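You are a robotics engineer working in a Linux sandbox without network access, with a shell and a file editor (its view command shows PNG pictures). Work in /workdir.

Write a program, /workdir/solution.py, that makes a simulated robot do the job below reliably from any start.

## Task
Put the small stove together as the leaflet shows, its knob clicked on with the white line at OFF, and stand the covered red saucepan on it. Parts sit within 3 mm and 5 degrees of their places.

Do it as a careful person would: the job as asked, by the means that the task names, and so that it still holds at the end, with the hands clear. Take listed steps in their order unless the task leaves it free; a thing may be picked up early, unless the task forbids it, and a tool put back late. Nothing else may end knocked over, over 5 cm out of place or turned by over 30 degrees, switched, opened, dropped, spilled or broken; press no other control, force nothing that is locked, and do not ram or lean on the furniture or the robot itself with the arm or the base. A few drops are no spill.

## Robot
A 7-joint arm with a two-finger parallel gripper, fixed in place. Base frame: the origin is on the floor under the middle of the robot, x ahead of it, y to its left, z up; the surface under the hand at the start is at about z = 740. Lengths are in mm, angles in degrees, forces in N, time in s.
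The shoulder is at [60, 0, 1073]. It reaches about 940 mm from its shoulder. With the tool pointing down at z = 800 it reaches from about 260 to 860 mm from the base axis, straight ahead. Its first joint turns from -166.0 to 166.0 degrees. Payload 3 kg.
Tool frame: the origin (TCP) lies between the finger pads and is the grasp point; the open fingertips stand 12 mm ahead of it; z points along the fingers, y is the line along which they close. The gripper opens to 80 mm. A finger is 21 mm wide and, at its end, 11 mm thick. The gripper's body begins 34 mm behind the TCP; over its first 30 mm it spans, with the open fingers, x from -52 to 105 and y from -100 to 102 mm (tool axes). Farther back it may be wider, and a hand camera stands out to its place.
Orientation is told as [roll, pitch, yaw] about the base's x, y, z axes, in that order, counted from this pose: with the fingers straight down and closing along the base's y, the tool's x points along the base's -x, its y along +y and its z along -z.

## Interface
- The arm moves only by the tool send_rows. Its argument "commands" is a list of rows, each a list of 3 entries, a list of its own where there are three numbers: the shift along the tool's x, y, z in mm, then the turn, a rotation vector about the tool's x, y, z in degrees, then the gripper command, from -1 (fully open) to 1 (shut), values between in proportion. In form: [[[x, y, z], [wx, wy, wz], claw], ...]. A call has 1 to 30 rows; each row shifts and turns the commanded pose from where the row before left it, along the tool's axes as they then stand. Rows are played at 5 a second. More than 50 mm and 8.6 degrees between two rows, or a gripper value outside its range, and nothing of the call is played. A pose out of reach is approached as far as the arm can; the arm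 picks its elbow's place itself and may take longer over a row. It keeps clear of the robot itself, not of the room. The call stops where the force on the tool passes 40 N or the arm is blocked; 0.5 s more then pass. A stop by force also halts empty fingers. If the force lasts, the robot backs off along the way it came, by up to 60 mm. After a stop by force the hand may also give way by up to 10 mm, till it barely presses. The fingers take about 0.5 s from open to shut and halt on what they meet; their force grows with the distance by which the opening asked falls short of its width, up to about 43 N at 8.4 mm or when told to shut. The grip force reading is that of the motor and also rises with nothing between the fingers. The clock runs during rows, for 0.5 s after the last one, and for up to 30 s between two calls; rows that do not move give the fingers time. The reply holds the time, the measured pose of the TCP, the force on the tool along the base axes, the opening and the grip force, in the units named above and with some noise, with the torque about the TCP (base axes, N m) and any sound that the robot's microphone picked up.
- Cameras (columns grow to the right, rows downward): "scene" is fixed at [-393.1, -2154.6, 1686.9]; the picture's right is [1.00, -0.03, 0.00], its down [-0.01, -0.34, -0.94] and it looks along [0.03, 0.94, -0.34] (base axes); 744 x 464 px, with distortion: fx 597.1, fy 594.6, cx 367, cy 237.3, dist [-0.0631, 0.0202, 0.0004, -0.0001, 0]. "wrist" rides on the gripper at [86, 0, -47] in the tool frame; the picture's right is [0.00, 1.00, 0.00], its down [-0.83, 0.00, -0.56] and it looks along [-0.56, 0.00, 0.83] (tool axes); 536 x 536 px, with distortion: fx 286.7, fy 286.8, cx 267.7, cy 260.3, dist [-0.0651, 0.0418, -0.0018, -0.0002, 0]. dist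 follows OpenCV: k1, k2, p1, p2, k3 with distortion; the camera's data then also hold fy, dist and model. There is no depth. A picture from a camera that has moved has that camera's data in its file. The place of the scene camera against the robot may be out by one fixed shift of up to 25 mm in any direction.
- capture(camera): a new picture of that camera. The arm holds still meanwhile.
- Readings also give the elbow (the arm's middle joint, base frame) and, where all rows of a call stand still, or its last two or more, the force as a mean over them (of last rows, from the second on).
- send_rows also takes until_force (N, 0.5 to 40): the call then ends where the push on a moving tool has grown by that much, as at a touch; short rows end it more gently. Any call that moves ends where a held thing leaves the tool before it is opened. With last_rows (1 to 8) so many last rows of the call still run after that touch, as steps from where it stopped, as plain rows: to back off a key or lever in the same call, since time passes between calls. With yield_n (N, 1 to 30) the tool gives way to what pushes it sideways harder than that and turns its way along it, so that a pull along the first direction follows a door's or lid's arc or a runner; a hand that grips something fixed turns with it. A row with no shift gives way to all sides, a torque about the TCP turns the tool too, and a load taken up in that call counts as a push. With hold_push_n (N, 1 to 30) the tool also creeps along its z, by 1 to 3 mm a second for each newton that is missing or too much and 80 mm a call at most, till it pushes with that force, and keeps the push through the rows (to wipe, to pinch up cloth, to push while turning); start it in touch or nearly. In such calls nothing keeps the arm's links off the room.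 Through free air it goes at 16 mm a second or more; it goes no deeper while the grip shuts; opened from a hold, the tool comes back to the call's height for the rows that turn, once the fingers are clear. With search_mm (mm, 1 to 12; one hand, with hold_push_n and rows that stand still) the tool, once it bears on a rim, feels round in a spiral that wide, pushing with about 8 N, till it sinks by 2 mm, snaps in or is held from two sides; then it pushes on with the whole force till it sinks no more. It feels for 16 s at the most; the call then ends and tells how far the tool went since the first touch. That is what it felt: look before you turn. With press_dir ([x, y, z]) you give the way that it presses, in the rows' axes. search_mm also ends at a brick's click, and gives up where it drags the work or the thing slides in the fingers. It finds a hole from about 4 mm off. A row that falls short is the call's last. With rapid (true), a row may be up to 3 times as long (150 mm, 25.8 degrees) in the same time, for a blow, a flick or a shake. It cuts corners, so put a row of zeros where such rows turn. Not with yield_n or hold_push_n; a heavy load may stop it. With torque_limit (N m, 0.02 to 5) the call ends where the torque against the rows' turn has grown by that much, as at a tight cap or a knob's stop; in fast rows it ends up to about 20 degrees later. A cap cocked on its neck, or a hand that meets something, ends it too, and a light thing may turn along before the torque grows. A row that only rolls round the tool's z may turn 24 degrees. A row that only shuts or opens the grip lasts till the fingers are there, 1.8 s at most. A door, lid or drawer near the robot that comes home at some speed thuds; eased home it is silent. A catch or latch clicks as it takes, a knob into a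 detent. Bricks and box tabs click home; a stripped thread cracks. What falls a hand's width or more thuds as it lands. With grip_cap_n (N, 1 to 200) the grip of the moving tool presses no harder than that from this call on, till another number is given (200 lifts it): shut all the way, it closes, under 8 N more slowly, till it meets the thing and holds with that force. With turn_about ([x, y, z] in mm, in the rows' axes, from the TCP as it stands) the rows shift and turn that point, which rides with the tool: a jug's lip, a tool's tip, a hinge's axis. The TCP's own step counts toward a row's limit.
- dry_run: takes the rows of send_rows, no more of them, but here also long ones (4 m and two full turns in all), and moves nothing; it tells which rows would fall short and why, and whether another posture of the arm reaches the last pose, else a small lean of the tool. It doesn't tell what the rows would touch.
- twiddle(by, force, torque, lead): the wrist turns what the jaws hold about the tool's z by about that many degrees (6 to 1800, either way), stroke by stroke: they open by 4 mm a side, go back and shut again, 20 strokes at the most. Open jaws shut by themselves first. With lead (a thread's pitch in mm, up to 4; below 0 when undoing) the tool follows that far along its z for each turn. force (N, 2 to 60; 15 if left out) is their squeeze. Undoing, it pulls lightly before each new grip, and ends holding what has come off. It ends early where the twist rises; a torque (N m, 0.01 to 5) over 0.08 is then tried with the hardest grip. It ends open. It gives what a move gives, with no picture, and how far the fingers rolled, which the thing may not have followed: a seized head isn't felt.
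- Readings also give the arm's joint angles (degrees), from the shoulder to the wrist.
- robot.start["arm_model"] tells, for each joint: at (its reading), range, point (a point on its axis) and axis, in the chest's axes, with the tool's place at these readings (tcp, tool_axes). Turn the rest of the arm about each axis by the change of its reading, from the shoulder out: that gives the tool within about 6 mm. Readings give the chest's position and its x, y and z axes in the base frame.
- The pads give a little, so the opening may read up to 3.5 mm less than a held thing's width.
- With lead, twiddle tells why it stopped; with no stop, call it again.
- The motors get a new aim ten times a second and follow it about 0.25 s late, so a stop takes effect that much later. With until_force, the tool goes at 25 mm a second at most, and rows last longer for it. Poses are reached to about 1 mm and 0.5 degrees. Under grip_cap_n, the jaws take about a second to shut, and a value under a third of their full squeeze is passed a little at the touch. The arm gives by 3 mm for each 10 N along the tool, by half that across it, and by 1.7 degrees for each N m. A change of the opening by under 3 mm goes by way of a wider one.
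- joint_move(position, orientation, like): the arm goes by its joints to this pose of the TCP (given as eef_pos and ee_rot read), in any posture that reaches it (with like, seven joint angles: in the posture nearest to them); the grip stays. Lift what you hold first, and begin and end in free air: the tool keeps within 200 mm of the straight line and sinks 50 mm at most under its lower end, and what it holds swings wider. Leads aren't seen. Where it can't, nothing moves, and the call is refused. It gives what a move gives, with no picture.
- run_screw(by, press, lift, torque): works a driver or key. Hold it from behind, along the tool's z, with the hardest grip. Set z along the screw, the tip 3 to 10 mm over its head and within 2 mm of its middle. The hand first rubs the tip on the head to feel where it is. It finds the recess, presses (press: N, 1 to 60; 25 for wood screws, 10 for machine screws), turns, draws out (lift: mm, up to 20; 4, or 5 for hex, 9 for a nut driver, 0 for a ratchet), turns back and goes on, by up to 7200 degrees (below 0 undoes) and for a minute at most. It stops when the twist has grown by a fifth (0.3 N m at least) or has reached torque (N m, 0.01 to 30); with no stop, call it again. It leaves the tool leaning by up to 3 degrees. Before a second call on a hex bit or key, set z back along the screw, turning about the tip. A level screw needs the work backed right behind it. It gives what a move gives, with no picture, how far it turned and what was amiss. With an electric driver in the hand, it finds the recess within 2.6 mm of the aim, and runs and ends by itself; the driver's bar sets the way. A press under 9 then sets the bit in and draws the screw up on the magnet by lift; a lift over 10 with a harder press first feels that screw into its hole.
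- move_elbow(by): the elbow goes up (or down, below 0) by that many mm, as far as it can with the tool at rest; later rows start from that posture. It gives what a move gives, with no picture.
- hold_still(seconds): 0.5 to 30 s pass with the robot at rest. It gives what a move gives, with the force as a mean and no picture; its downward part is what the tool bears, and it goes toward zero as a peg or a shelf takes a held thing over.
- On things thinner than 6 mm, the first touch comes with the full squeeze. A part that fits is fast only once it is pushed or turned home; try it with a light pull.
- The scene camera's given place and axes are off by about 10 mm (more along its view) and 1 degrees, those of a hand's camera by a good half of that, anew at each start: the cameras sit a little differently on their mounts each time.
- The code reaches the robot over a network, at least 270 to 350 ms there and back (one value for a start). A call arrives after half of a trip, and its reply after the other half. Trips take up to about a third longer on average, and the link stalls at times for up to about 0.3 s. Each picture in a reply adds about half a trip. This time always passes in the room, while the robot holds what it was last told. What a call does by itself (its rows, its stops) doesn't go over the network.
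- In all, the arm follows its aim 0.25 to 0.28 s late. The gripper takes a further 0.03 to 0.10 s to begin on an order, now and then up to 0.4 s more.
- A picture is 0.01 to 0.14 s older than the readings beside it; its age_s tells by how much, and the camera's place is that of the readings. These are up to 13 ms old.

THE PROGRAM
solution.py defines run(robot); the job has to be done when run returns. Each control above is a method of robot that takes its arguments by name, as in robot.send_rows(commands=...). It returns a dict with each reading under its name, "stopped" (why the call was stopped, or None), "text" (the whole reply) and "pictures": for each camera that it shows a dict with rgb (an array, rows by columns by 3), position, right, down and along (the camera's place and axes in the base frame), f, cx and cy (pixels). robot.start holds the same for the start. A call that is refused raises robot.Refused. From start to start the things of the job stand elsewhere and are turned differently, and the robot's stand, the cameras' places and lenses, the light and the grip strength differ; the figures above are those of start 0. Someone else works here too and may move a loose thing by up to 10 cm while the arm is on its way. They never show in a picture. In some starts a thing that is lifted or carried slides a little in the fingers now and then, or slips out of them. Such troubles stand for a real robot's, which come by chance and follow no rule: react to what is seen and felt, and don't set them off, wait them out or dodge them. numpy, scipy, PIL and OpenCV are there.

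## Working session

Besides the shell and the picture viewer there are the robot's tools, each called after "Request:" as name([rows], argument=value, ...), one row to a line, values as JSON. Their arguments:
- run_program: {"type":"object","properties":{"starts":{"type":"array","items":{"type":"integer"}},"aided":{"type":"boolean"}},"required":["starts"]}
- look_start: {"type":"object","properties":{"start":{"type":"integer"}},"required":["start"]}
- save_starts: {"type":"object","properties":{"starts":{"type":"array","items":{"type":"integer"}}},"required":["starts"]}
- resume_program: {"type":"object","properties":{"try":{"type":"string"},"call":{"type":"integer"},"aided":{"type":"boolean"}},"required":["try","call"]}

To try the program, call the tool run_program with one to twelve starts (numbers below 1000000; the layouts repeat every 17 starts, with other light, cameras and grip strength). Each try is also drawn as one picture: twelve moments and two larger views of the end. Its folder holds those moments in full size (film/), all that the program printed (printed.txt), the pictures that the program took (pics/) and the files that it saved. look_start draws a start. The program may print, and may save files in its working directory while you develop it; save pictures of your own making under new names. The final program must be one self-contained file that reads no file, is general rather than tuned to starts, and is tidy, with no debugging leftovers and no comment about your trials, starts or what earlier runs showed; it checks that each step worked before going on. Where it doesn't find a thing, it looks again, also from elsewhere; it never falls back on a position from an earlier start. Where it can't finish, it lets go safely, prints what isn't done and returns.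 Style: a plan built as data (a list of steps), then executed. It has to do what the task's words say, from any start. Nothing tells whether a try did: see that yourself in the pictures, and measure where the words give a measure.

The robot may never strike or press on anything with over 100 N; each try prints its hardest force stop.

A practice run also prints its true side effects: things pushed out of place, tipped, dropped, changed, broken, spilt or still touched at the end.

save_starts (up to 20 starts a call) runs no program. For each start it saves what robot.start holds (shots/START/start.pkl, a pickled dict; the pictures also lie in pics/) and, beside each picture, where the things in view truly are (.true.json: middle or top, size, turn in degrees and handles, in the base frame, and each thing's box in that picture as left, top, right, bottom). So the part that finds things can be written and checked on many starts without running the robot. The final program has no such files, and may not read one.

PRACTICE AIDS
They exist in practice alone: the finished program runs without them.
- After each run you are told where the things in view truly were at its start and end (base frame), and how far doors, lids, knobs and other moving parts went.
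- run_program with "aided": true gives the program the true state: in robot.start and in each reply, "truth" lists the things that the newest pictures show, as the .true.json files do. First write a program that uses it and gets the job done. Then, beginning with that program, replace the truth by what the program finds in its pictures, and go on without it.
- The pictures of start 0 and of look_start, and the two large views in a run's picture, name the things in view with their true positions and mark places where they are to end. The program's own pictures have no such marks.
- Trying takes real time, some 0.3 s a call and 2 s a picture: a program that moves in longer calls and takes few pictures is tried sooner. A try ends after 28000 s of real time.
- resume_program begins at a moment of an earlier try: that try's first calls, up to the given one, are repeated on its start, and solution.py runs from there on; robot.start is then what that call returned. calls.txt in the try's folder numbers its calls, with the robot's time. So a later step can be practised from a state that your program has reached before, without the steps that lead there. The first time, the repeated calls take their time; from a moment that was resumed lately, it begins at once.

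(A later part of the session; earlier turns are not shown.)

```bash
cd /workdir; cat src/c_vision.py src/d_search.py
```

```text
# ---------------------------------------------------------------- pictures

def finger_boxes(opening):
    """Both fingers in the tool frame: the pad, the bend and the root of each."""
    half = opening / 2
    sections = ((10.5, (0, 11), (-9, 12)), (10.5, (2, 18), (-22, -9)), (10.5, (8, 26), (-38, -22)))
    return [Box((-width, width), sorted(side * (half + y) for y in across), z)
            for side in (1, -1) for width, across, z in sections]


class Mount:
    """How far the hand camera sits off its stated place."""

    def __init__(self):
        self.error = np.eye(4)


class Picture:
    STATED_MOUNT = shift(85.75, 0, -47.3) @ turn(y=-34.2) @ turn(z=90)

    def __init__(self, data, opening, mount):
        self.mount, self.opening = mount, opening
        self.rgb = np.ascontiguousarray(data["rgb"], np.uint8)
        self.stated = shift(*data["position"])
        left, _, right = np.linalg.svd(np.array([data["right"], data["down"], data["along"]], float).T)
        self.stated[:3, :3] = left @ right
        self.focal = np.array([data["f"], data.get("fy", data["f"])], float)
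        self.centre = np.array([data["cx"], data["cy"]], float)
        self.distortion = np.array(data.get("dist", np.zeros(5)), float)
        self.tool = self.stated @ inverse(self.STATED_MOUNT)
        self.free = self.mask_hand()
        self.balanced = (self.rgb / self.white()).astype(np.float32)
        self.tones = cv2.GaussianBlur(np.sqrt(0.85 * self.balanced + 0.02), (0, 0), 0.6)

    @property
    def pose(self):
        return self.stated @ self.mount.error

    @property
    def eye(self):
        return self.pose[:3, 3]

    def white(self):
        """The colour that pale grey things have in this picture."""
        colours = self.rgb[::4, ::4].reshape(-1, 3).astype(float)
        most, least = colours.max(1), colours.min(1)
        pale = colours[(least > 0.7 * most) & (most > 60) & (most < 245)]
        return np.median(pale, axis=0) if len(pale) > 100 else np.full(3, 150.0)

    def mask_hand(self):
        mask = np.ones(self.rgb.shape[:2], np.uint8)
        for box in finger_boxes(self.opening):
            cv2.fillConvexPoly(mask, cv2.convexHull(self.project(apply(self.tool, box.corners())).astype(np.int32)), 0)
        mask[-45:] = 0
        uncertain = np.array_equal(self.mount.error, np.eye(4))
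        size = 51 if uncertain else 7
        return cv2.erode(mask, np.ones((size, size), np.uint8)) > 0

    def project(self, points):
        pose = self.pose
        local = (points - pose[:3, 3]) @ pose[:3, :3]
        depth = np.maximum(local[..., 2], 1e-3)
        x, y = (local[..., 0] / depth).clip(-2, 2), (local[..., 1] / depth).clip(-2, 2)
        k1, k2, p1, p2, k3 = self.distortion
        r2 = x * x + y * y
        gain = 1 + r2 * (k1 + r2 * (k2 + r2 * k3))
        return np.stack([x * gain + 2 * p1 * x * y + p2 * (r2 + 2 * x * x),
                         y * gain + 2 * p2 * x * y + p1 * (r2 + 2 * y * y)], -1) * self.focal + self.centre

    def rays(self, pixels):
        """Unit directions in the camera's frame."""
        flat = ((pixels - self.centre) / self.focal).reshape(-1, 1, 2)
        flat = cv2.undistortPoints(flat, np.eye(3), self.distortion).reshape(-1, 2)
        return unit(np.c_[flat, np.ones(len(flat))])

    def shows(self, pixels):
        rows, columns = self.free.shape
        u, v = pixels[..., 0], pixels[..., 1]
        inside = (u > 2) & (u < columns - 3) & (v > 2) & (v < rows - 3)
        return inside & self.free[v.clip(0, rows - 1).astype(int), u.clip(0, columns - 1).astype(int)]

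    def sees(self, places, screens=()):
        """Which places are in view.  screens are the (shape, pose) of things that may stand in the way."""
        seen = self.shows(self.project(places))
        for screen, frame in screens:
            if seen.any():
                seen[seen] = ~screen.hides(apply(inverse(frame), places[seen]), apply(inverse(frame), self.eye))
        return seen

    def sample(self, pixels, image=None):
        """Colours at a two-dimensional array of pixels."""
        pixels = pixels.astype(np.float32)
        return cv2.remap(self.tones if image is None else image, pixels[..., 0], pixels[..., 1],
                         cv2.INTER_LINEAR, borderMode=cv2.BORDER_REPLICATE)


def ramp(values, low, high):
    return np.clip((values - low) / (high - low), 0, 1)


def tint(name, colours):
    """How well white-balanced colours answer to the name, from 0 to 1."""
    hue, saturation, value = np.moveaxis(cv2.cvtColor(colours, cv2.COLOR_RGB2HSV), -1, 0)
    if name == "black":
        return ramp(value, 0.7, 0.4) * ramp(saturation * value, 0.14, 0.07)
    if name == "pale":
        return ramp(value, 0.35, 0.55) * ramp(saturation, 0.42, 0.28)
    if name == "brass":
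        return ramp(abs(hue - 41), 13, 8) * ramp(saturation, 0.3, 0.5)
    return ramp(abs(wrap(hue - 2)), 15, 9) * ramp(saturation, 0.3, 0.5)


def calibrate(pictures, mount):
    """Finds the camera's mounting error from features that several pictures share.

    Returns the places of those features.
    """
    sift = cv2.SIFT_create(contrastThreshold=0.012)
    features = []
    for picture in pictures:
        grey = cv2.cvtColor(picture.rgb, cv2.COLOR_RGB2GRAY)
        keys, descriptors = sift.detectAndCompute(grey, picture.free.astype(np.uint8))
        if len(keys) > 10:
            features.append((picture, picture.rays(np.array([key.pt for key in keys]) - 0.25), descriptors))
    matches = []
    for (a, rays_a, keys_a), (b, rays_b, keys_b) in combinations(features, 2):
        for best, second in cv2.BFMatcher().knnMatch(keys_a, keys_b, k=2):
            if best.distance < 0.8 * second.distance:
                matches.append((a.stated, rays_a[best.queryIdx], b.stated, rays_b[best.trainIdx]))
    if len(matches) < 100:
        raise Trouble("too little shows in the pictures to calibrate the camera")
    pose_a, ray_a, pose_b, ray_b = (np.array(column) for column in zip(*matches))

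    def crossing(x):
        error = shift(*x[:3]) @ turn(*x[3:])
        a, b = pose_a @ error, pose_b @ error
        way_a, way_b = np.einsum("nij,nj->ni", a[:, :3, :3], ray_a), np.einsum("nij,nj->ni", b[:, :3, :3], ray_b)
        normal, base = np.cross(way_a, way_b), b[:, :3, 3] - a[:, :3, 3]
        size = np.linalg.norm(normal, axis=1) + 1e-9
        depth_a, depth_b = ((np.cross(base, way) * normal).sum(1) / size ** 2 for way in (way_b, way_a))
        miss = (base * normal).sum(1) / size / (np.hypot(depth_a, depth_b) + 1e-9) * pictures[0].focal[0]
        places = a[:, :3, 3] + way_a * depth_a[:, None]
        sound = (np.minimum(depth_a, depth_b) > 80) & (size > 0.1) & (abs(places[:, 2] - TABLE - 130) < 145)
        return miss, places, sound

    x = np.zeros(6)
    for limit in (14.0, 5.0, 2.0, 1.0):
        miss, places, sound = crossing(x)
        sound &= abs(miss) < limit
        x = least_squares(lambda x: np.r_[crossing(x)[0][sound], 0.02 * x], x, loss="cauchy", f_scale=limit / 4).x
    if sound.sum() < 80:
        raise Trouble("the pictures do not agree on the camera's place")
    mount.error = shift(*x[:3]) @ turn(*x[3:])
    for picture in pictures:
        picture.free = picture.mask_hand()
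    return crossing(x)[1][sound]


# ---------------------------------------------------------------- fitting shapes to pictures

PROFILE_STEP = 0.5
EDGE_CONTRAST = 0.03
RANDOM = np.random.default_rng(0)


def nudged(shape, pose, change):
    """The pose after a shift and a turn about the shape's middle, both in its own frame."""
    middle = shift(z=shape.height / 2)
    return pose @ middle @ shift(*change[:3]) @ turn(*change[3:]) @ inverse(middle)


def edge_profiles(shape, pose, pictures, screens, reach):
    """Edge strength across each visible edge point, and how far a change of pose moves the point across."""
    ticks = np.arange(-reach - PROFILE_STEP, reach + PROFILE_STEP * 1.5, PROFILE_STEP)
    profiles, slopes = [np.zeros((0, len(ticks) - 2))], [np.zeros((0, 6))]
    for picture in pictures:
        eye = apply(inverse(pose), picture.eye)
        points, ways = shape.outline(eye, 3.0 * np.linalg.norm(eye) / picture.focal[0])
        places = apply(pose, points)
        pixels = picture.project(places)
        seen = picture.sees(places, screens)
        if seen.sum() < 6:
            continue
        points, ways, pixels = points[seen], ways[seen], pixels[seen]
        along = unit(picture.project(apply(pose, points + 0.05 * ways)) - pixels)
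        across = along[:, ::-1] * [1, -1]
        line = pixels[:, None] + ticks[:, None] * across[:, None]
        before, after = (picture.sample(line + side * along[:, None]) for side in (-0.8, 0.8))
        rise = np.linalg.norm((before + after)[:, 2:] - (before + after)[:, :-2], axis=-1) / 2
        skew = np.linalg.norm(after - before, axis=-1)[:, 1:-1] / 1.6
        profiles.append(np.maximum(rise - skew, 0))
        moved = [picture.project(apply(nudged(shape, pose, 0.05 * change), points)) for change in np.eye(6)]
        slopes.append(np.stack([((after - pixels) * across).sum(1) / 0.05 for after in moved], 1))
    return np.vstack(profiles), np.vstack(slopes)


def ridges(profiles, blur):
    """Marks the places of the edges in the profiles, nearly regardless of their contrast."""
    peak = profiles >= cv2.dilate(profiles, np.ones((1, 3), np.uint8))
    marks = peak * profiles ** 2 / (profiles ** 2 + EDGE_CONTRAST ** 2)
    widest = int(2.5 * blur / PROFILE_STEP)
    padded = np.pad(marks, ((0, 0), (widest, widest)))
    return np.max([padded[:, widest + k:widest + k + marks.shape[1]] * np.exp(-0.5 * (k * PROFILE_STEP / blur) ** 2)
                   for k in range(-widest, widest + 1)], axis=0)


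@dataclass
class Fit:
    pose: np.ndarray
    score: float = 0.0
    points: int = 0
    colour: float = 0.0


def fit(shape, guess, pictures, spread, screens=()):
    """Fits the shape's edges to the pictures.

    spread is how far the guess may be out along and about its x, y and z.
    The score is the share of the edges that the pictures bear out.
    """
    spread = np.array(spread, float) * [1, 1, 1, 1, 1, bool(shape.period)]
    change = np.zeros(6)
    for scale, blur in ((1.0, 1.6), (0.4, 1.0)):
        reach = 30 * scale
        profiles, slopes = edge_profiles(shape, nudged(shape, guess, change), pictures, screens, reach)
        if len(profiles) < 15:
            return Fit(guess)
        some = slice(None, None, len(profiles) // 500 + 1)
        marks, slopes = ridges(profiles[some], blur), slopes[some]
        best = np.zeros((1, 6))
        for count, size in ((3000, 0.6), (1000, 0.25), (600, 0.1)):
            trials = best[RANDOM.integers(len(best), size=count)] + RANDOM.normal(size=(count, 6)) * spread * scale * size
            trials = np.vstack([best, trials])
            index = np.rint((trials @ slopes.T + reach) / PROFILE_STEP).astype(int).clip(0, marks.shape[1] - 1)
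            merit = marks[np.arange(len(marks)), index].mean(1)
            merit -= 0.01 * (((change + trials) / (spread + 1e-9)) ** 2).sum(1)
            best = trials[np.argsort(-merit)[:12]]
        change += best[0]
    for blur in (1.2, 0.8, 0.8):
        reach = 4.0
        profiles, slopes = edge_profiles(shape, nudged(shape, guess, change), pictures, screens, reach)
        if len(profiles) < 15:
            return Fit(guess)
        rows = np.arange(len(profiles))
        ticks = np.arange(profiles.shape[1]) * PROFILE_STEP - reach
        merit = ridges(profiles, 0.1) * np.exp(-0.5 * (ticks / blur) ** 2)
        index = merit[:, 1:-1].argmax(1) + 1
        left, top, right = (profiles[rows, index + k] for k in (-1, 0, 1))
        offset = ticks[index] + PROFILE_STEP * ((right - left) / (2 * (2 * top - left - right) + 1e-9)).clip(-0.5, 0.5)
        weight = merit[rows, index]
        stiffness = 4.0 / (spread + 1e-4) ** 2
        change += np.linalg.solve((slopes.T * weight) @ slopes + np.diag(stiffness),
                                  (slopes.T * weight) @ offset - stiffness * change)
    return Fit(nudged(shape, guess, change), float(weight.mean()), len(weight))


# ---------------------------------------------------------------- searching

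class Plan:
    """The pictures redrawn as one view from above of a level area."""

    def __init__(self, pictures, frame, half_size, cell, screens=()):
        self.frame, self.cell = frame, cell
        y, x = np.meshgrid(*(np.arange(-half, half + cell / 2, cell) for half in half_size[::-1]))
        self.places = apply(frame, np.stack([x, y, np.zeros_like(x)], -1))
        self.views = []
        for picture in pictures:
            sight = picture.eye - self.places
            distance = np.linalg.norm(sight, axis=-1)
            weight = picture.sees(self.places, screens) * (sight[..., 2] / distance) ** 4 * (300 / distance) ** 2
            if weight.any():
                self.views.append((picture, picture.project(self.places), weight.astype(np.float32)))
        self.weight = sum(weight for _, _, weight in self.views) + np.full(x.shape, 1e-3, np.float32)

    def mean(self, measure):
        total = sum(weight * measure(picture, pixels) for picture, pixels, weight in self.views)
        return total / self.weight

    def tint(self, name):
        return self.mean(lambda picture, pixels: tint(name, picture.sample(pixels, picture.balanced)))

    def roundness(self, radii):
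        """How much of circles of these radii shows round each place."""
        def directions(picture, pixels):
            tones = picture.sample(pixels)
            gx, gy = (cv2.Sobel(tones, -1, dx, 1 - dx, scale=0.25) for dx in (0, 1))
            return ((gx + 1j * gy) ** 2).sum(-1) / ((gx ** 2 + gy ** 2).sum(-1) + 0.07 ** 2)

        edges = self.mean(directions)
        offsets = self.offsets(max(radii) + 4)
        kernel = sum(np.exp(-0.5 * ((abs(offsets) - radius) / 1.2) ** 2) / radius ** 0.5 for radius in radii)
        kernel = kernel / kernel.sum() * np.exp(2j * np.angle(offsets))
        return self.correlate(edges.real, kernel.real) + self.correlate(edges.imag, kernel.imag)

    def offsets(self, half_size):
        ticks = np.arange(-int(half_size / self.cell), int(half_size / self.cell) + 1) * self.cell
        return ticks[:, None] + 1j * ticks

    @staticmethod
    def correlate(values, kernel):
        return cv2.filter2D(np.float32(values), -1, np.float32(kernel), borderType=cv2.BORDER_CONSTANT)

    def peaks(self, values, count, least):
        """The places of the highest local maxima."""
        tops = (values >= cv2.dilate(values, np.ones((9, 9), np.uint8))) & (values > max(least, 0.3 * values.max()))
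        return self.places[tops][np.argsort(-values[tops])[:count]]


def find_board(pictures):
    """The rough frame of the stove, from the white board that it stands on; None if that does not show."""
    plan = Plan(pictures, shift(300, 0, BOARD), (900, 1200), 6.0)
    pale = (2 * plan.tint("pale") - 1) * (plan.weight > 0.01)
    best = (0.45, None)
    for yaw in np.arange(-90, 90, 1.5):
        local = plan.offsets(500) * np.exp(-1j * np.radians(yaw))
        beyond = np.maximum(abs(local.real) - 185, abs(local.imag) - 420)
        inner, outer = (beyond < 0) & (beyond > -60), (beyond > 0) & (beyond < 40)
        match = plan.correlate(pale, (inner / inner.sum() - outer / outer.sum()) / 2)
        if match.max() > best[0]:
            best = (match.max(), shift(*plan.places.reshape(-1, 3)[match.argmax()]) @ turn(z=yaw))
    frame = best[1]
    if frame is None:
        return None
    return frame @ turn(z=0 if frame[:3, 0] @ frame[:3, 3] > 0 else 180) @ shift(x=30)


def best_views(pictures, pose, shape, screens, count=4):
    """The pictures that show a shape at this pose best."""
    spots = apply(pose, around(12) * shape.radius + UP * shape.height)
    worth = [picture.sees(spots, screens).mean() ** 2 / apart(picture.pose, pose) for picture in pictures]
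    return [pictures[i] for i in np.argsort(worth)[::-1][:count] if worth[i] > 0]


def find_stove(pictures, rough):
    """The stove's frame, from its burner tube and its spindle; None if they do not show."""
    found = []
    for shape, place, radii, height in ((TUBE, shift(z=DECK), (9.4, 13.8), 21), (SPINDLE, SPINDLE_PLACE, (11.8,), 2)):
        plan = Plan(pictures, rough @ place @ shift(z=height), (130, 130), 1.0)
        guesses = [shift(*spot - UP * height) for spot in plan.peaks(plan.roundness(radii), 3, 0.05)]
        found.append([fit(shape, guess, best_views(pictures, guess, shape, (), 6), (2, 2, 1, 0, 0, 0)) for guess in guesses])
    span = np.hypot(*SPINDLE_PLACE[:2, 3])
    pairs = [(tube, spindle) for tube, spindle in product(*found)
             if abs(apart(tube.pose, spindle.pose) - span) < 3 and min(tube.score, spindle.score) > 0.25]
    if not pairs:
        return None
    tube, spindle = max(pairs, key=lambda pair: pair[0].score + pair[1].score)
    return stove_frame(tube.pose, spindle.pose)


def stove_frame(tube, spindle):
    yaw = bearing(spindle[:3, 3] - tube[:3, 3]) - bearing(SPINDLE_PLACE[:3, 3])
    return shift(*tube[:2, 3], BOARD) @ turn(z=wrap(yaw))


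def find_leaflet(spots, stove):
    """The leaflet's stand as (box, pose), from the places of the features on its face."""
    local = apply(inverse(stove), spots)
    local = local[(local[:, 0] > 150) & (local[:, 0] < 520) & (local[:, 2] > 35) & (abs(local[:, 1]) < 400)]
    slope = np.tan(np.radians(29))
    foot, yaw, sides = 180.0, 0.0, (-300, 300)
    if len(local) > 20:
        feet = local[:, 0] - slope * local[:, 2]
        line = least_squares(lambda x: feet - x[0] - x[1] * local[:, 1], [np.median(feet), 0], loss="cauchy", f_scale=3)
        across = np.percentile(local[abs(line.fun) < 10, 1], [1, 99]) if (abs(line.fun) < 10).sum() > 15 else None
        if across is not None:
            foot, yaw, sides = line.x[0], -np.degrees(line.x[1]), (across[1] - 425, across[0] + 425)
    return Box((0, 150), sides, (-60, 300)), stove @ shift(x=foot) @ turn(z=yaw) @ turn(y=29)


def colour_match(part, pose, pictures, screens):
    """How well the part's worst group of coloured spots shows at this pose."""
    shares = []
    for name, spots in part.colours:
        values = [np.zeros(0)]
        for picture in pictures:
            places = apply(pose, spots)
            seen = picture.sees(places, screens)
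            values.append(tint(name, picture.sample(picture.project(places)[None], picture.balanced))[0][seen])
        values = np.concatenate(values)
        if len(values) > 3:
            shares.append(values.mean())
    return float(min(shares, default=0.0))


def merit(result):
    return result.score * (0.2 + result.colour)


def examine(part, guess, pictures, spread, screens=()):
    result = fit(part.shape, guess, pictures, spread, screens)
    result.colour = colour_match(part, result.pose, pictures, screens)
    return result


def convincing(result):
    return result.score > 0.3 and result.colour > 0.45


def search(part, pictures, area, half_size, screens):
    """Fits the part to the likeliest places on a level area; the best first."""
    radii, height = part.rims
    name, spots = part.colours[0]
    plan = Plan(pictures, area @ shift(z=height), half_size, 1.5, [screen for screen in screens if isinstance(screen[0], Box)])
    if not plan.views:
        return []
    inner, outer = np.hypot(spots[:, 0], spots[:, 1]).min() - 1, np.hypot(spots[:, 0], spots[:, 1]).max() + 1
    ring = (abs(plan.offsets(outer)) >= inner) & (abs(plan.offsets(outer)) <= outer)
    likely = (plan.roundness(radii) + 0.02).clip(0) * plan.correlate(plan.tint(name), ring / ring.sum()) ** 2
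    results = []
    for spot in plan.peaks(likely, 4, 0.015):
        guess = shift(*spot - UP * height)
        views = best_views(pictures, guess, part.shape, screens)
        yaws = [0]
        if part.shape is KNOB:
            yaws = range(0, 360, 45)
        elif part.shape.period:
            yaws = [max(np.arange(0, part.shape.period, 2.0), key=lambda yaw: colour_match(part, guess @ turn(z=yaw), views, screens))]
        spread = (4, 4, 4, part.steepest * 0.7, part.steepest * 0.7, 25 if part.shape is KNOB else 4)
        result = max((examine(part, guess @ turn(z=yaw), views, spread, screens) for yaw in yaws), key=merit)
        results.append(max(result, examine(part, result.pose, views, np.array(spread) / 2, screens), key=merit))
    return sorted(results, key=merit, reverse=True)
```

```bash
cd /workdir; for f in dev/lib.py dev/data.py dev/t4.py dev/base.py dev/survey_prog.py dev/mont.py; do echo "#### $f"; cat $f; done
```

```text
#### dev/lib.py
import glob,pickle,sys,time
for f in sorted(glob.glob('/workdir/src/[a-y]_*.py')): exec(compile(open(f).read(),f,'exec'))
np.set_printoptions(precision=2,suppress=True,linewidth=200)
def overlay(pic,items,c,w,px=300):
    """crop round world point c, w mm wide, with model edges"""
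    u=pic.project(np.array(c,float)); d=np.linalg.norm(pic.eye-c); half=w/2/d*287; s=px/(2*half)
    M=np.array([[-s,0,px/2+s*u[0]],[0,-s,px/2+s*u[1]]])
    im=cv2.warpAffine((255*(pic.rgb/255.)**.7).astype(np.uint8),M,(px,px),flags=cv2.INTER_CUBIC)
    for shape,pose in items:
        pts,_=shape.outline(apply(inverse(pose),pic.eye),w/60)
        q=pic.project(apply(pose,pts)); ok=pic.shows(q)
        for (x,y),o in zip(q@M[:,:2].T+M[:,2],ok): cv2.circle(im,(int(x*16),int(y*16)),14,(0,255,0) if o else (255,0,255),-1,cv2.LINE_AA,4)
    return im
def save(ims,cols,name='a'):
    ims=list(ims)
    while len(ims)%cols: ims.append(ims[0]*0)
    cv2.imwrite(f'/workdir/pics/{name}.png',np.vstack([np.hstack(ims[i:i+cols]) for i in range(0,len(ims),cols)])[:,:,::-1])
def desc(p): return f"{p[:3,3]} lean {lean(p):.1f} hd {heading(p):.1f}"
#### dev/data.py
exec(open('/workdir/dev/lib.py').read())
import json,os
def surveys():
    for f in sorted(glob.glob('/workdir/runs/00[789]_*/survey.pkl'),key=lambda f:int(f.split('start')[1].split('/')[0])):
        s=int(f.split('start')[1].split('/')[0]); S,T=pickle.load(open(f,'rb')); m=Mount()
        c=f.replace('survey','mount')
        if not os.path.exists(c):
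            pts=calibrate([Picture(p,80,m) for p in S],m); pickle.dump((m.error,pts),open(c,'wb'))
        m.error,pts=pickle.load(open(c,'rb'))
        st=T['small steel stove']; F=shift(*st['centre'][:2],746)@turn(z=st['yaw']+90)@shift(25,10,0)
        yield s,S,[Picture(p,80,m) for p in S],T,F,pts
NAMES={'tray':'drip tray','base':'burner base','ring':'brass flame ring','cap':'burner cap','support':'small pan support','knob':'stove knob','pan':'red saucepan','lid':'red saucepan lid'}
#### dev/t4.py
exec(open('/workdir/dev/data.py').read())
NM=dict(zip(PARTS,['tray','base','ring','cap','support','knob','pan','lid']))
sel=[int(a) for a in sys.argv[1:]]
for s,S,P,T,F,pts in surveys():
    if sel and s not in sel: continue
    t=time.time(); m0=Mount(); r=find_board([Picture(p,80,m0) for p in S[:3]]); d=inverse(F)@r
    st=find_stove(P,r); e=inverse(F)@st; lb,lp=find_leaflet(pts,st); 
    print(f'== {s} board',d[:2,3],round(heading(d),1),'stove',e[:2,3],round(heading(e),1),'leaf',(inverse(F)@lp)[:2,3],round(heading(inverse(F)@lp),1),lb.low[1].round(),lb.high[1].round(),apply(inverse(F),T['leaflet']['centre'])[:2] if 'leaflet' in T else '',round(time.time()-t,1))
    for n,part in PARTS.items():
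        t=time.time(); R=search(part,P,st@shift(z=-3),(270,600),[(STOVE_BODY,st),(lb,lp)]); tr=T[NAMES[NM[n]]]
        o=[]
        for f in R[:3]:
            c=apply(f.pose,[58*(n=='saucepan'),0,part.shape.top/2+6*(n=='saucepan')]); err=c-tr['centre']
            o.append(f"{f.score:.2f}/{f.colour:.2f}"+(f" {err.round(1)} l{lean(f.pose):.0f}/{tr['tilt']}"+(f" y{wrap(heading(f.pose)-tr['yaw'],part.shape.period):.0f}" if part.shape.period else '') if np.linalg.norm(err)<15 else ' X'))
        print(f'  {n[-7:]:8}',' | '.join(o),f'{time.time()-t:.0f}s')
#### dev/base.py
import numpy as np, cv2, pickle, time
from scipy.spatial.transform import Rotation as Rot
R0=np.diag([-1.,1.,-1.])
def rot_of(rpy): return Rot.from_euler('xyz',rpy,degrees=True).as_matrix()@R0
def rpy_of(R): return Rot.from_matrix(R@R0).as_euler('xyz',degrees=True)
class Arm:
    def __init__(s,robot):
        s.r=robot; s.take(robot.start); s.claw=-1 if robot.start['grip_width']>70 else 1; s.n=0
    def take(s,rep):
        s.last=rep; s.p=np.array(rep['eef_pos'],float); s.R=rot_of(rep['ee_rot']); return rep
    def rows(s,p,R,step=40,ang=8,claw=None):
        claw=s.claw if claw is None else claw
        d=np.array(p,float)-s.p; rv=Rot.from_matrix(s.R.T@R).as_rotvec()
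        n=int(max(1,np.ceil(np.linalg.norm(d)/step),np.ceil(np.degrees(np.linalg.norm(rv))/ang)))
        out=[];Rc=s.R
        for i in range(n):
            out.append([list(map(float,Rc.T@d/n)),list(map(float,np.degrees(rv)/n)),float(claw)])
            Rc=Rc@Rot.from_rotvec(rv/n).as_matrix()
        return out
    def go(s,p,R=None,step=40,ang=8,**kw):
        R=s.R if R is None else R
        rows=s.rows(p,R,step,ang)
        for i in range(0,len(rows),30):
            rep=s.take(s.r.send_rows(commands=rows[i:i+30],**kw))
            if rep['stopped']: break
        print('go',np.round(p,1),'->',s.p,rep['ee_rot'],'F',rep['contact_force'],'w',rep['grip_width'],rep['stopped'],list(rep.get('pictures',{})))
        return rep
    def grip(s,w,**kw):
        s.claw=float(np.clip(1-w/40,-1,1))
        rep=s.take(s.r.send_rows(commands=[[[0,0,0],[0,0,0],s.claw]],**kw))
        print('grip',w,rep['grip_width'],rep['gripper_force'],rep['contact_force'],rep['stopped'])
        return rep
    def snap(s,name):
        rep=s.r.capture(camera='wrist'); rep['pose']=(s.p,s.R)
        pickle.dump(rep,open(name+'.pkl','wb'))
        return rep
def Rz(a): return Rot.from_euler('z',a,degrees=True).as_matrix()
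def Ry(a): return Rot.from_euler('y',a,degrees=True).as_matrix()
CAM=np.array([86,0,-47.])
def view(cam,head,tilt):
    """camera at cam, looking `tilt` degrees off straight down toward heading head"""
    R=Rz(head)@Ry(-(tilt-34.2))@R0
    return np.array(cam,float)-R@CAM,R
np.set_printoptions(precision=2,suppress=True,linewidth=200)
SH=np.array([60,0,1073.])
def stretch(p,R):
    z=R[:,2]; f=p-207*z-SH; a=f@z; return np.hypot(np.linalg.norm(f-a*z)-88,a)
def look_pose(target,head,tilt,dist):
    d=Rz(head)@np.array([np.sin(np.radians(tilt)),0,-np.cos(np.radians(tilt))])
    p,R=view(np.array(target,float)-d*dist,head,tilt)
    while stretch(p,R)>700:
        v=(p-SH)*[1,1,0]; p=p-5*v/np.linalg.norm(v)
    return p,R
def things(rep,store):
    for t in rep.get('truth',[]) if not isinstance(rep.get('truth'),dict) else rep['truth']['things']: store[t['name']]=t
    return store
#### dev/survey_prog.py
import numpy as np, cv2, pickle, time
from scipy.spatial.transform import Rotation as Rot
R0=np.diag([-1.,1.,-1.])
def rot_of(rpy): return Rot.from_euler('xyz',rpy,degrees=True).as_matrix()@R0
def rpy_of(R): return Rot.from_matrix(R@R0).as_euler('xyz',degrees=True)
class Arm:
    def __init__(s,robot):
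        s.r=robot; s.take(robot.start); s.claw=-1 if robot.start['grip_width']>70 else 1; s.n=0
    def take(s,rep):
        s.last=rep; s.p=np.array(rep['eef_pos'],float); s.R=rot_of(rep['ee_rot']); return rep
    def rows(s,p,R,step=40,ang=8,claw=None):
        claw=s.claw if claw is None else claw
        d=np.array(p,float)-s.p; rv=Rot.from_matrix(s.R.T@R).as_rotvec()
        n=int(max(1,np.ceil(np.linalg.norm(d)/step),np.ceil(np.degrees(np.linalg.norm(rv))/ang)))
        out=[];Rc=s.R
        for i in range(n):
            out.append([list(map(float,Rc.T@d/n)),list(map(float,np.degrees(rv)/n)),float(claw)])
            Rc=Rc@Rot.from_rotvec(rv/n).as_matrix()
        return out
    def go(s,p,R=None,step=40,ang=8,**kw):
        R=s.R if R is None else R
        rows=s.rows(p,R,step,ang)
        for i in range(0,len(rows),30):
            rep=s.take(s.r.send_rows(commands=rows[i:i+30],**kw))
            if rep['stopped']: break
        if rep['stopped']: print('go',np.round(p,1),'->',s.p,rep['ee_rot'],'F',rep['contact_force'],'w',rep['grip_width'],rep['stopped'],list(rep.get('pictures',{})))
        return rep
    def grip(s,w,**kw):
        s.claw=float(np.clip(1-w/40,-1,1))
        rep=s.take(s.r.send_rows(commands=[[[0,0,0],[0,0,0],s.claw]],**kw))
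        print('grip',w,rep['grip_width'],rep['gripper_force'],rep['contact_force'],rep['stopped'])
        return rep
    def snap(s,name):
        rep=s.r.capture(camera='wrist'); rep['pose']=(s.p,s.R)
        pickle.dump(rep,open(name+'.pkl','wb'))
        return rep
def Rz(a): return Rot.from_euler('z',a,degrees=True).as_matrix()
def Ry(a): return Rot.from_euler('y',a,degrees=True).as_matrix()
CAM=np.array([86,0,-47.])
def view(cam,head,tilt):
    """camera at cam, looking `tilt` degrees off straight down toward heading head"""
    R=Rz(head)@Ry(-(tilt-34.2))@R0
    return np.array(cam,float)-R@CAM,R
np.set_printoptions(precision=2,suppress=True,linewidth=200)
SH=np.array([60,0,1073.])
def stretch(p,R):
    z=R[:,2]; f=p-207*z-SH; a=f@z; return np.hypot(np.linalg.norm(f-a*z)-88,a)
def look_pose(target,head,tilt,dist):
    d=Rz(head)@np.array([np.sin(np.radians(tilt)),0,-np.cos(np.radians(tilt))])
    p,R=view(np.array(target,float)-d*dist,head,tilt)
    while stretch(p,R)>700:
        v=(p-SH)*[1,1,0]; p=p-5*v/np.linalg.norm(v)
    return p,R
def things(rep,store):
    for t in rep.get('truth',[]) if not isinstance(rep.get('truth'),dict) else rep['truth']['things']: store[t['name']]=t
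    return store
def run(robot):
    a=Arm(robot); T=things(robot.start,{}); out=[]
    def snap():
        r=robot.capture(camera='wrist'); things(r,T); p=r['pictures']['wrist']; p['pose']=(a.p,a.R); out.append(p)
    a.go([a.p[0],a.p[1],1150])
    for az in (70,20,-30):
        a.go(*look_pose(SH*[1,1,0]+Rz(az)@[560,0,740],az,15,500)); snap()
    st=T['small steel stove']; h=st['yaw']+90; R=Rz(h); o=np.array(st['centre'])+R@[25,10,0]; o[2]=746
    for u,v,hd,tilt,dist in [(20,-350,-60,12,400),(0,-300,0,34,400),(20,0,0,34,430),(0,300,0,34,400),(0,350,70,12,400),(50,100,110,30,430),(100,0,180,12,430),(80,-200,130,25,430)]:
        a.go(*look_pose(o+R@[u,v,0],h+hd,tilt,dist)); snap()
    pickle.dump((out,T),open('survey.pkl','wb'))
#### dev/mont.py
import sys,pickle,numpy as np,cv2
def load(f):
    if f.endswith('.pkl'): return pickle.load(open(f,'rb'))['pictures']['wrist']['rgb'][::-1,::-1,::-1]
    return cv2.imread(f)[::-1,::-1]
cols=int(sys.argv[1]); sc=float(sys.argv[2]); ims=[cv2.resize(np.ascontiguousarray(load(f)),None,fx=sc,fy=sc,interpolation=cv2.INTER_CUBIC if sc>1 else cv2.INTER_AREA) for f in sys.argv[3:]]
while len(ims)%cols: ims.append(ims[0]*0)
cv2.imwrite('/workdir/pics/a.png',np.vstack([np.hstack(ims[i:i+cols]) for i in range(0,len(ims),cols)]))
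```

View /workdir/start0/pics/000_scene.png

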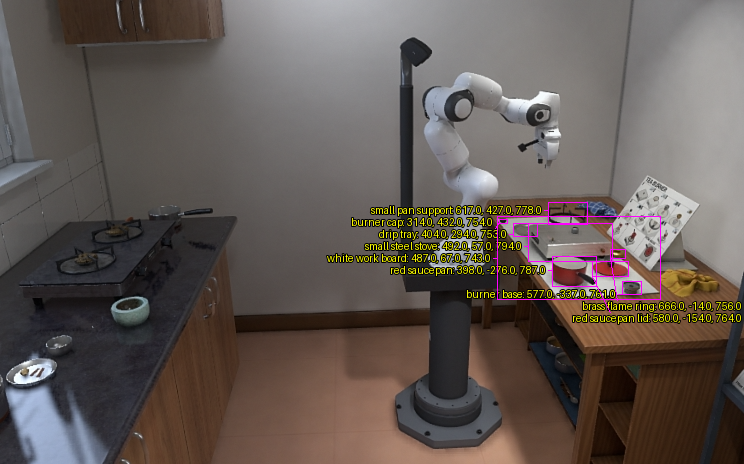

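View /workdir/start0/pics/000_wrist.png

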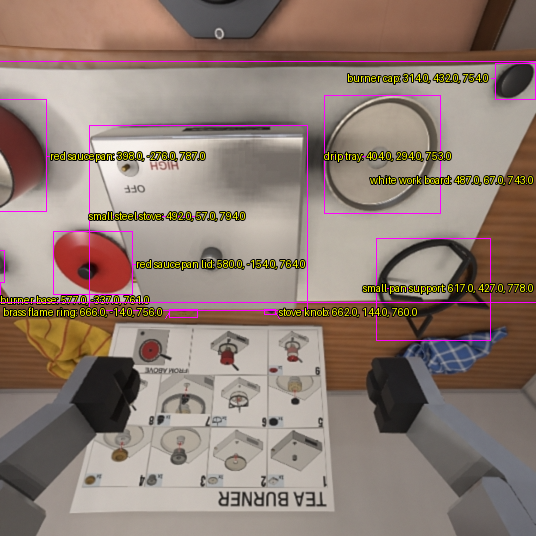

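```bash
cd /workdir; head -c 3500 all_truth.txt; ls pics runs/009_start13 runs/009_start13/pics | head -80
```

```text
0 [387.2, 137.1, 1100.4] [0.0, 0.0, 0.1] [27.1, -36.3, -3.9, 148.5, -2.5, 67.8, 24.9] [ -393.1 -2154.6  1686.9]
     small steel stove [492.0, 57.0, 794.0] [260.0, 260.0, 97.0] -89.0 0 [746.0, 843.0] {}
     drip tray [404.0, 294.0, 753.0] [152.0, 152.0, 14.0] 91.0 0 [746.0, 760.0] {}
     burner base [577.0, -337.0, 761.0] [58.0, 58.0, 30.0] -137.0 0 [746.0, 776.0] {}
     brass flame ring [666.0, -14.0, 756.0] [58.0, 57.0, 20.0] -180.0 0 [746.0, 766.0] {}
     burner cap [314.0, 432.0, 754.0] [33.0, 33.0, 16.0] 64.0 0 [746.0, 762.0] {}
     small pan support [617.0, 427.0, 778.0] [170.0, 170.0, 64.0] 127.0 0 [746.0, 810.0] {}
     red saucepan [398.0, -276.0, 787.0] [238.0, 122.0, 81.0] -84.0 0 [746.0, 827.0] {}
     red saucepan lid [580.0, -154.0, 764.0] [128.0, 128.0, 37.0] 91.0 0 [746.0, 783.0] {}
     stove knob [662.0, 144.0, 760.0] [32.0, 32.0, 28.0] 139.0 0 [746.0, 774.0] {}
     white work board [487.0, 67.0, 743.0] [840.0, 370.0, 6.0] -89.0 0 [740.0, 746.0] {}
1 [410.3, -259.4, 1108.2] [0.0, 0.0, 0.0] [-6.4, -23.8, -27.1, 135.0, -11.5, 66.9, -26.9] [ -512.2 -1547.   1239.7]
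     small steel stove [637.0, 8.0, 794.0] [260.0, 260.0, 97.0] -90.0 0 [746.0, 843.0] {}
     drip tray [552.0, 246.0, 753.0] [152.0, 152.0, 14.0] 90.0 0 [746.0, 760.0] {}
     burner base [664.0, -409.0, 760.0] [58.0, 58.0, 30.0] -67.0 14 [736.0, 783.0] {}
     brass flame ring [781.0, -363.0, 756.0] [58.0, 57.0, 20.0] 9.0 0 [746.0, 766.0] {}
     small pan support [722.0, 345.0, 778.0] [170.0, 170.0, 64.0] 100.0 0 [746.0, 810.0] {}
     red saucepan [552.0, -259.0, 787.0] [238.0, 122.0, 81.0] -90.0 0 [746.0, 827.0] {}
     red saucepan lid [722.0, -204.0, 764.0] [128.0, 128.0, 37.0] 90.0 0 [746.0, 783.0] {}
2 [297.1, 472.0, 1063.9] [0.0, 0.0, 0.0] [63.2, -2.8, 0.1, 123.0, 0.0, 59.8, 63.3] [  430.3 -1850.5  1705.5]
     small steel stove [303.0, 385.0, 794.0] [260.0, 260.0, 97.0] -45.0 0 [746.0, 843.0] {}
     drip tray [6.0, 517.0, 753.0] [152.0, 152.0, 14.0] 30.0 0 [746.0, 760.0] {}
     burner base [690.0, 178.0, 759.0] [58.0, 58.0, 30.0] 28.0 12 [737.0, 782.0] {}
     brass flame ring [667.0, 281.0, 755.0] [58.0, 57.0, 20.0] 62.0 15 [737.0, 774.0] {}
     burner cap [288.0, 609.0, 754.0] [33.0, 33.0, 16.0] -136.0 0 [746.0, 762.0] {}
     small pan support [140.0, 752.0, 777.0] [170.0, 170.0, 64.0] -54.0 4 [738.0, 817.0] {}
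     red saucepan [432.0, 136.0, 787.0] [238.0, 122.0, 81.0] -45.0 0 [746.0, 827.0] {}
     red saucepan lid [513.0, 296.0, 764.0] [128.0, 128.0, 37.0] 135.0 0 [746.0, 783.0] {}
     stove knob [197.0, 525.0, 760.0] [32.0, 32.0, 28.0] -83.0 0 [746.0, 774.0] {}
     white work board [293.0, 389.0, 743.0] [840.0, 370.0, 6.0] -45.0 0 [740.0, 746.0] {}
     leaflet [518.0, 642.0, 873.0] [420.0, 193.0, 265.0] -47.0 0 [740.0, 1005.0] {}
3 [373.2, 417.2, 1072.0] [0.0, 0.0, 0.0] [52.7, -4.4, 0.5, 123.6, 0.0, 60.8, 53.1] [ 1128.8 -1067.1  1434.6]
     small steel stove [482.0, 429.0, 794.0] [260.0, 260.0, 97.0] -46.0 0 [746.0, 843.0] {}
     drip tray [254.0, 540.0, 753.0] [152.0, 152.0, 14.0] 134.0 0 [746.0, 760.0] {}
     burner base [799.0, 156.0, 760.0] [58.0, 58.0, 30.0] -143.0 14 [737.0, 782.0] {}
     brass flame ring [712.0, 481.0, 753.0] [58.0, 57.0, 20.0] 126.0 8 [739.0, 768.0] {}
     small pan support [335.0, 757.0, 778.0] [170.0, 170.0, 64.0] 138.0 0 [746.0, 810.0] {}
     red saucepan [608.0, 179.0, 787.0] [238.0, 122.0, 81.0] -46.0 0 [746.0, 827.0] {}
     red saucepan lid [737.0, 326.0, 764.0] [128.0, 128.0, 37.0] -144.0 0 pics:
a.png
b.png
w0.png
w1.png
w2.png

runs/009_start13:
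calls.txt
close.pkl
film
film.png
mount.pkl
pics
printed.txt
solution.py
survey.pkl

runs/009_start13/pics:
000_scene.json
000_scene.png
000_wrist.json
000_wrist.png
003_wrist.json
003_wrist.png
006_wrist.json
006_wrist.png
008_wrist.json
008_wrist.png
011_wrist.json
011_wrist.png
013_wrist.json
013_wrist.png
016_wrist.json
016_wrist.png
018_wrist.json
018_wrist.png
021_wrist.json
021_wrist.png
023_wrist.json
023_wrist.png
026_wrist.json
026_wrist.png
028_wrist.json
028_wrist.png
036_wrist.json
036_wrist.png
042_wrist.json
042_wrist.png
048_wrist.json
048_wrist.png
055_wrist.json
055_wrist.png
061_wrist.json
061_wrist.png
067_wrist.json
067_wrist.png
074_wrist.json
074_wrist.png
080_wrist.json
080_wrist.png
086_wrist.json
086_wrist.png
093_wrist.json
093_wrist.png
099_wrist.json
099_wrist.png
105_wrist.json
105_wrist.png
111_wrist.json
111_wrist.png
117_wrist.json
117_wrist.png
123_wrist.json
123_wrist.png
130_wrist.json
130_wrist.png
136_wrist.json
136_wrist.png
142_wrist.json
```

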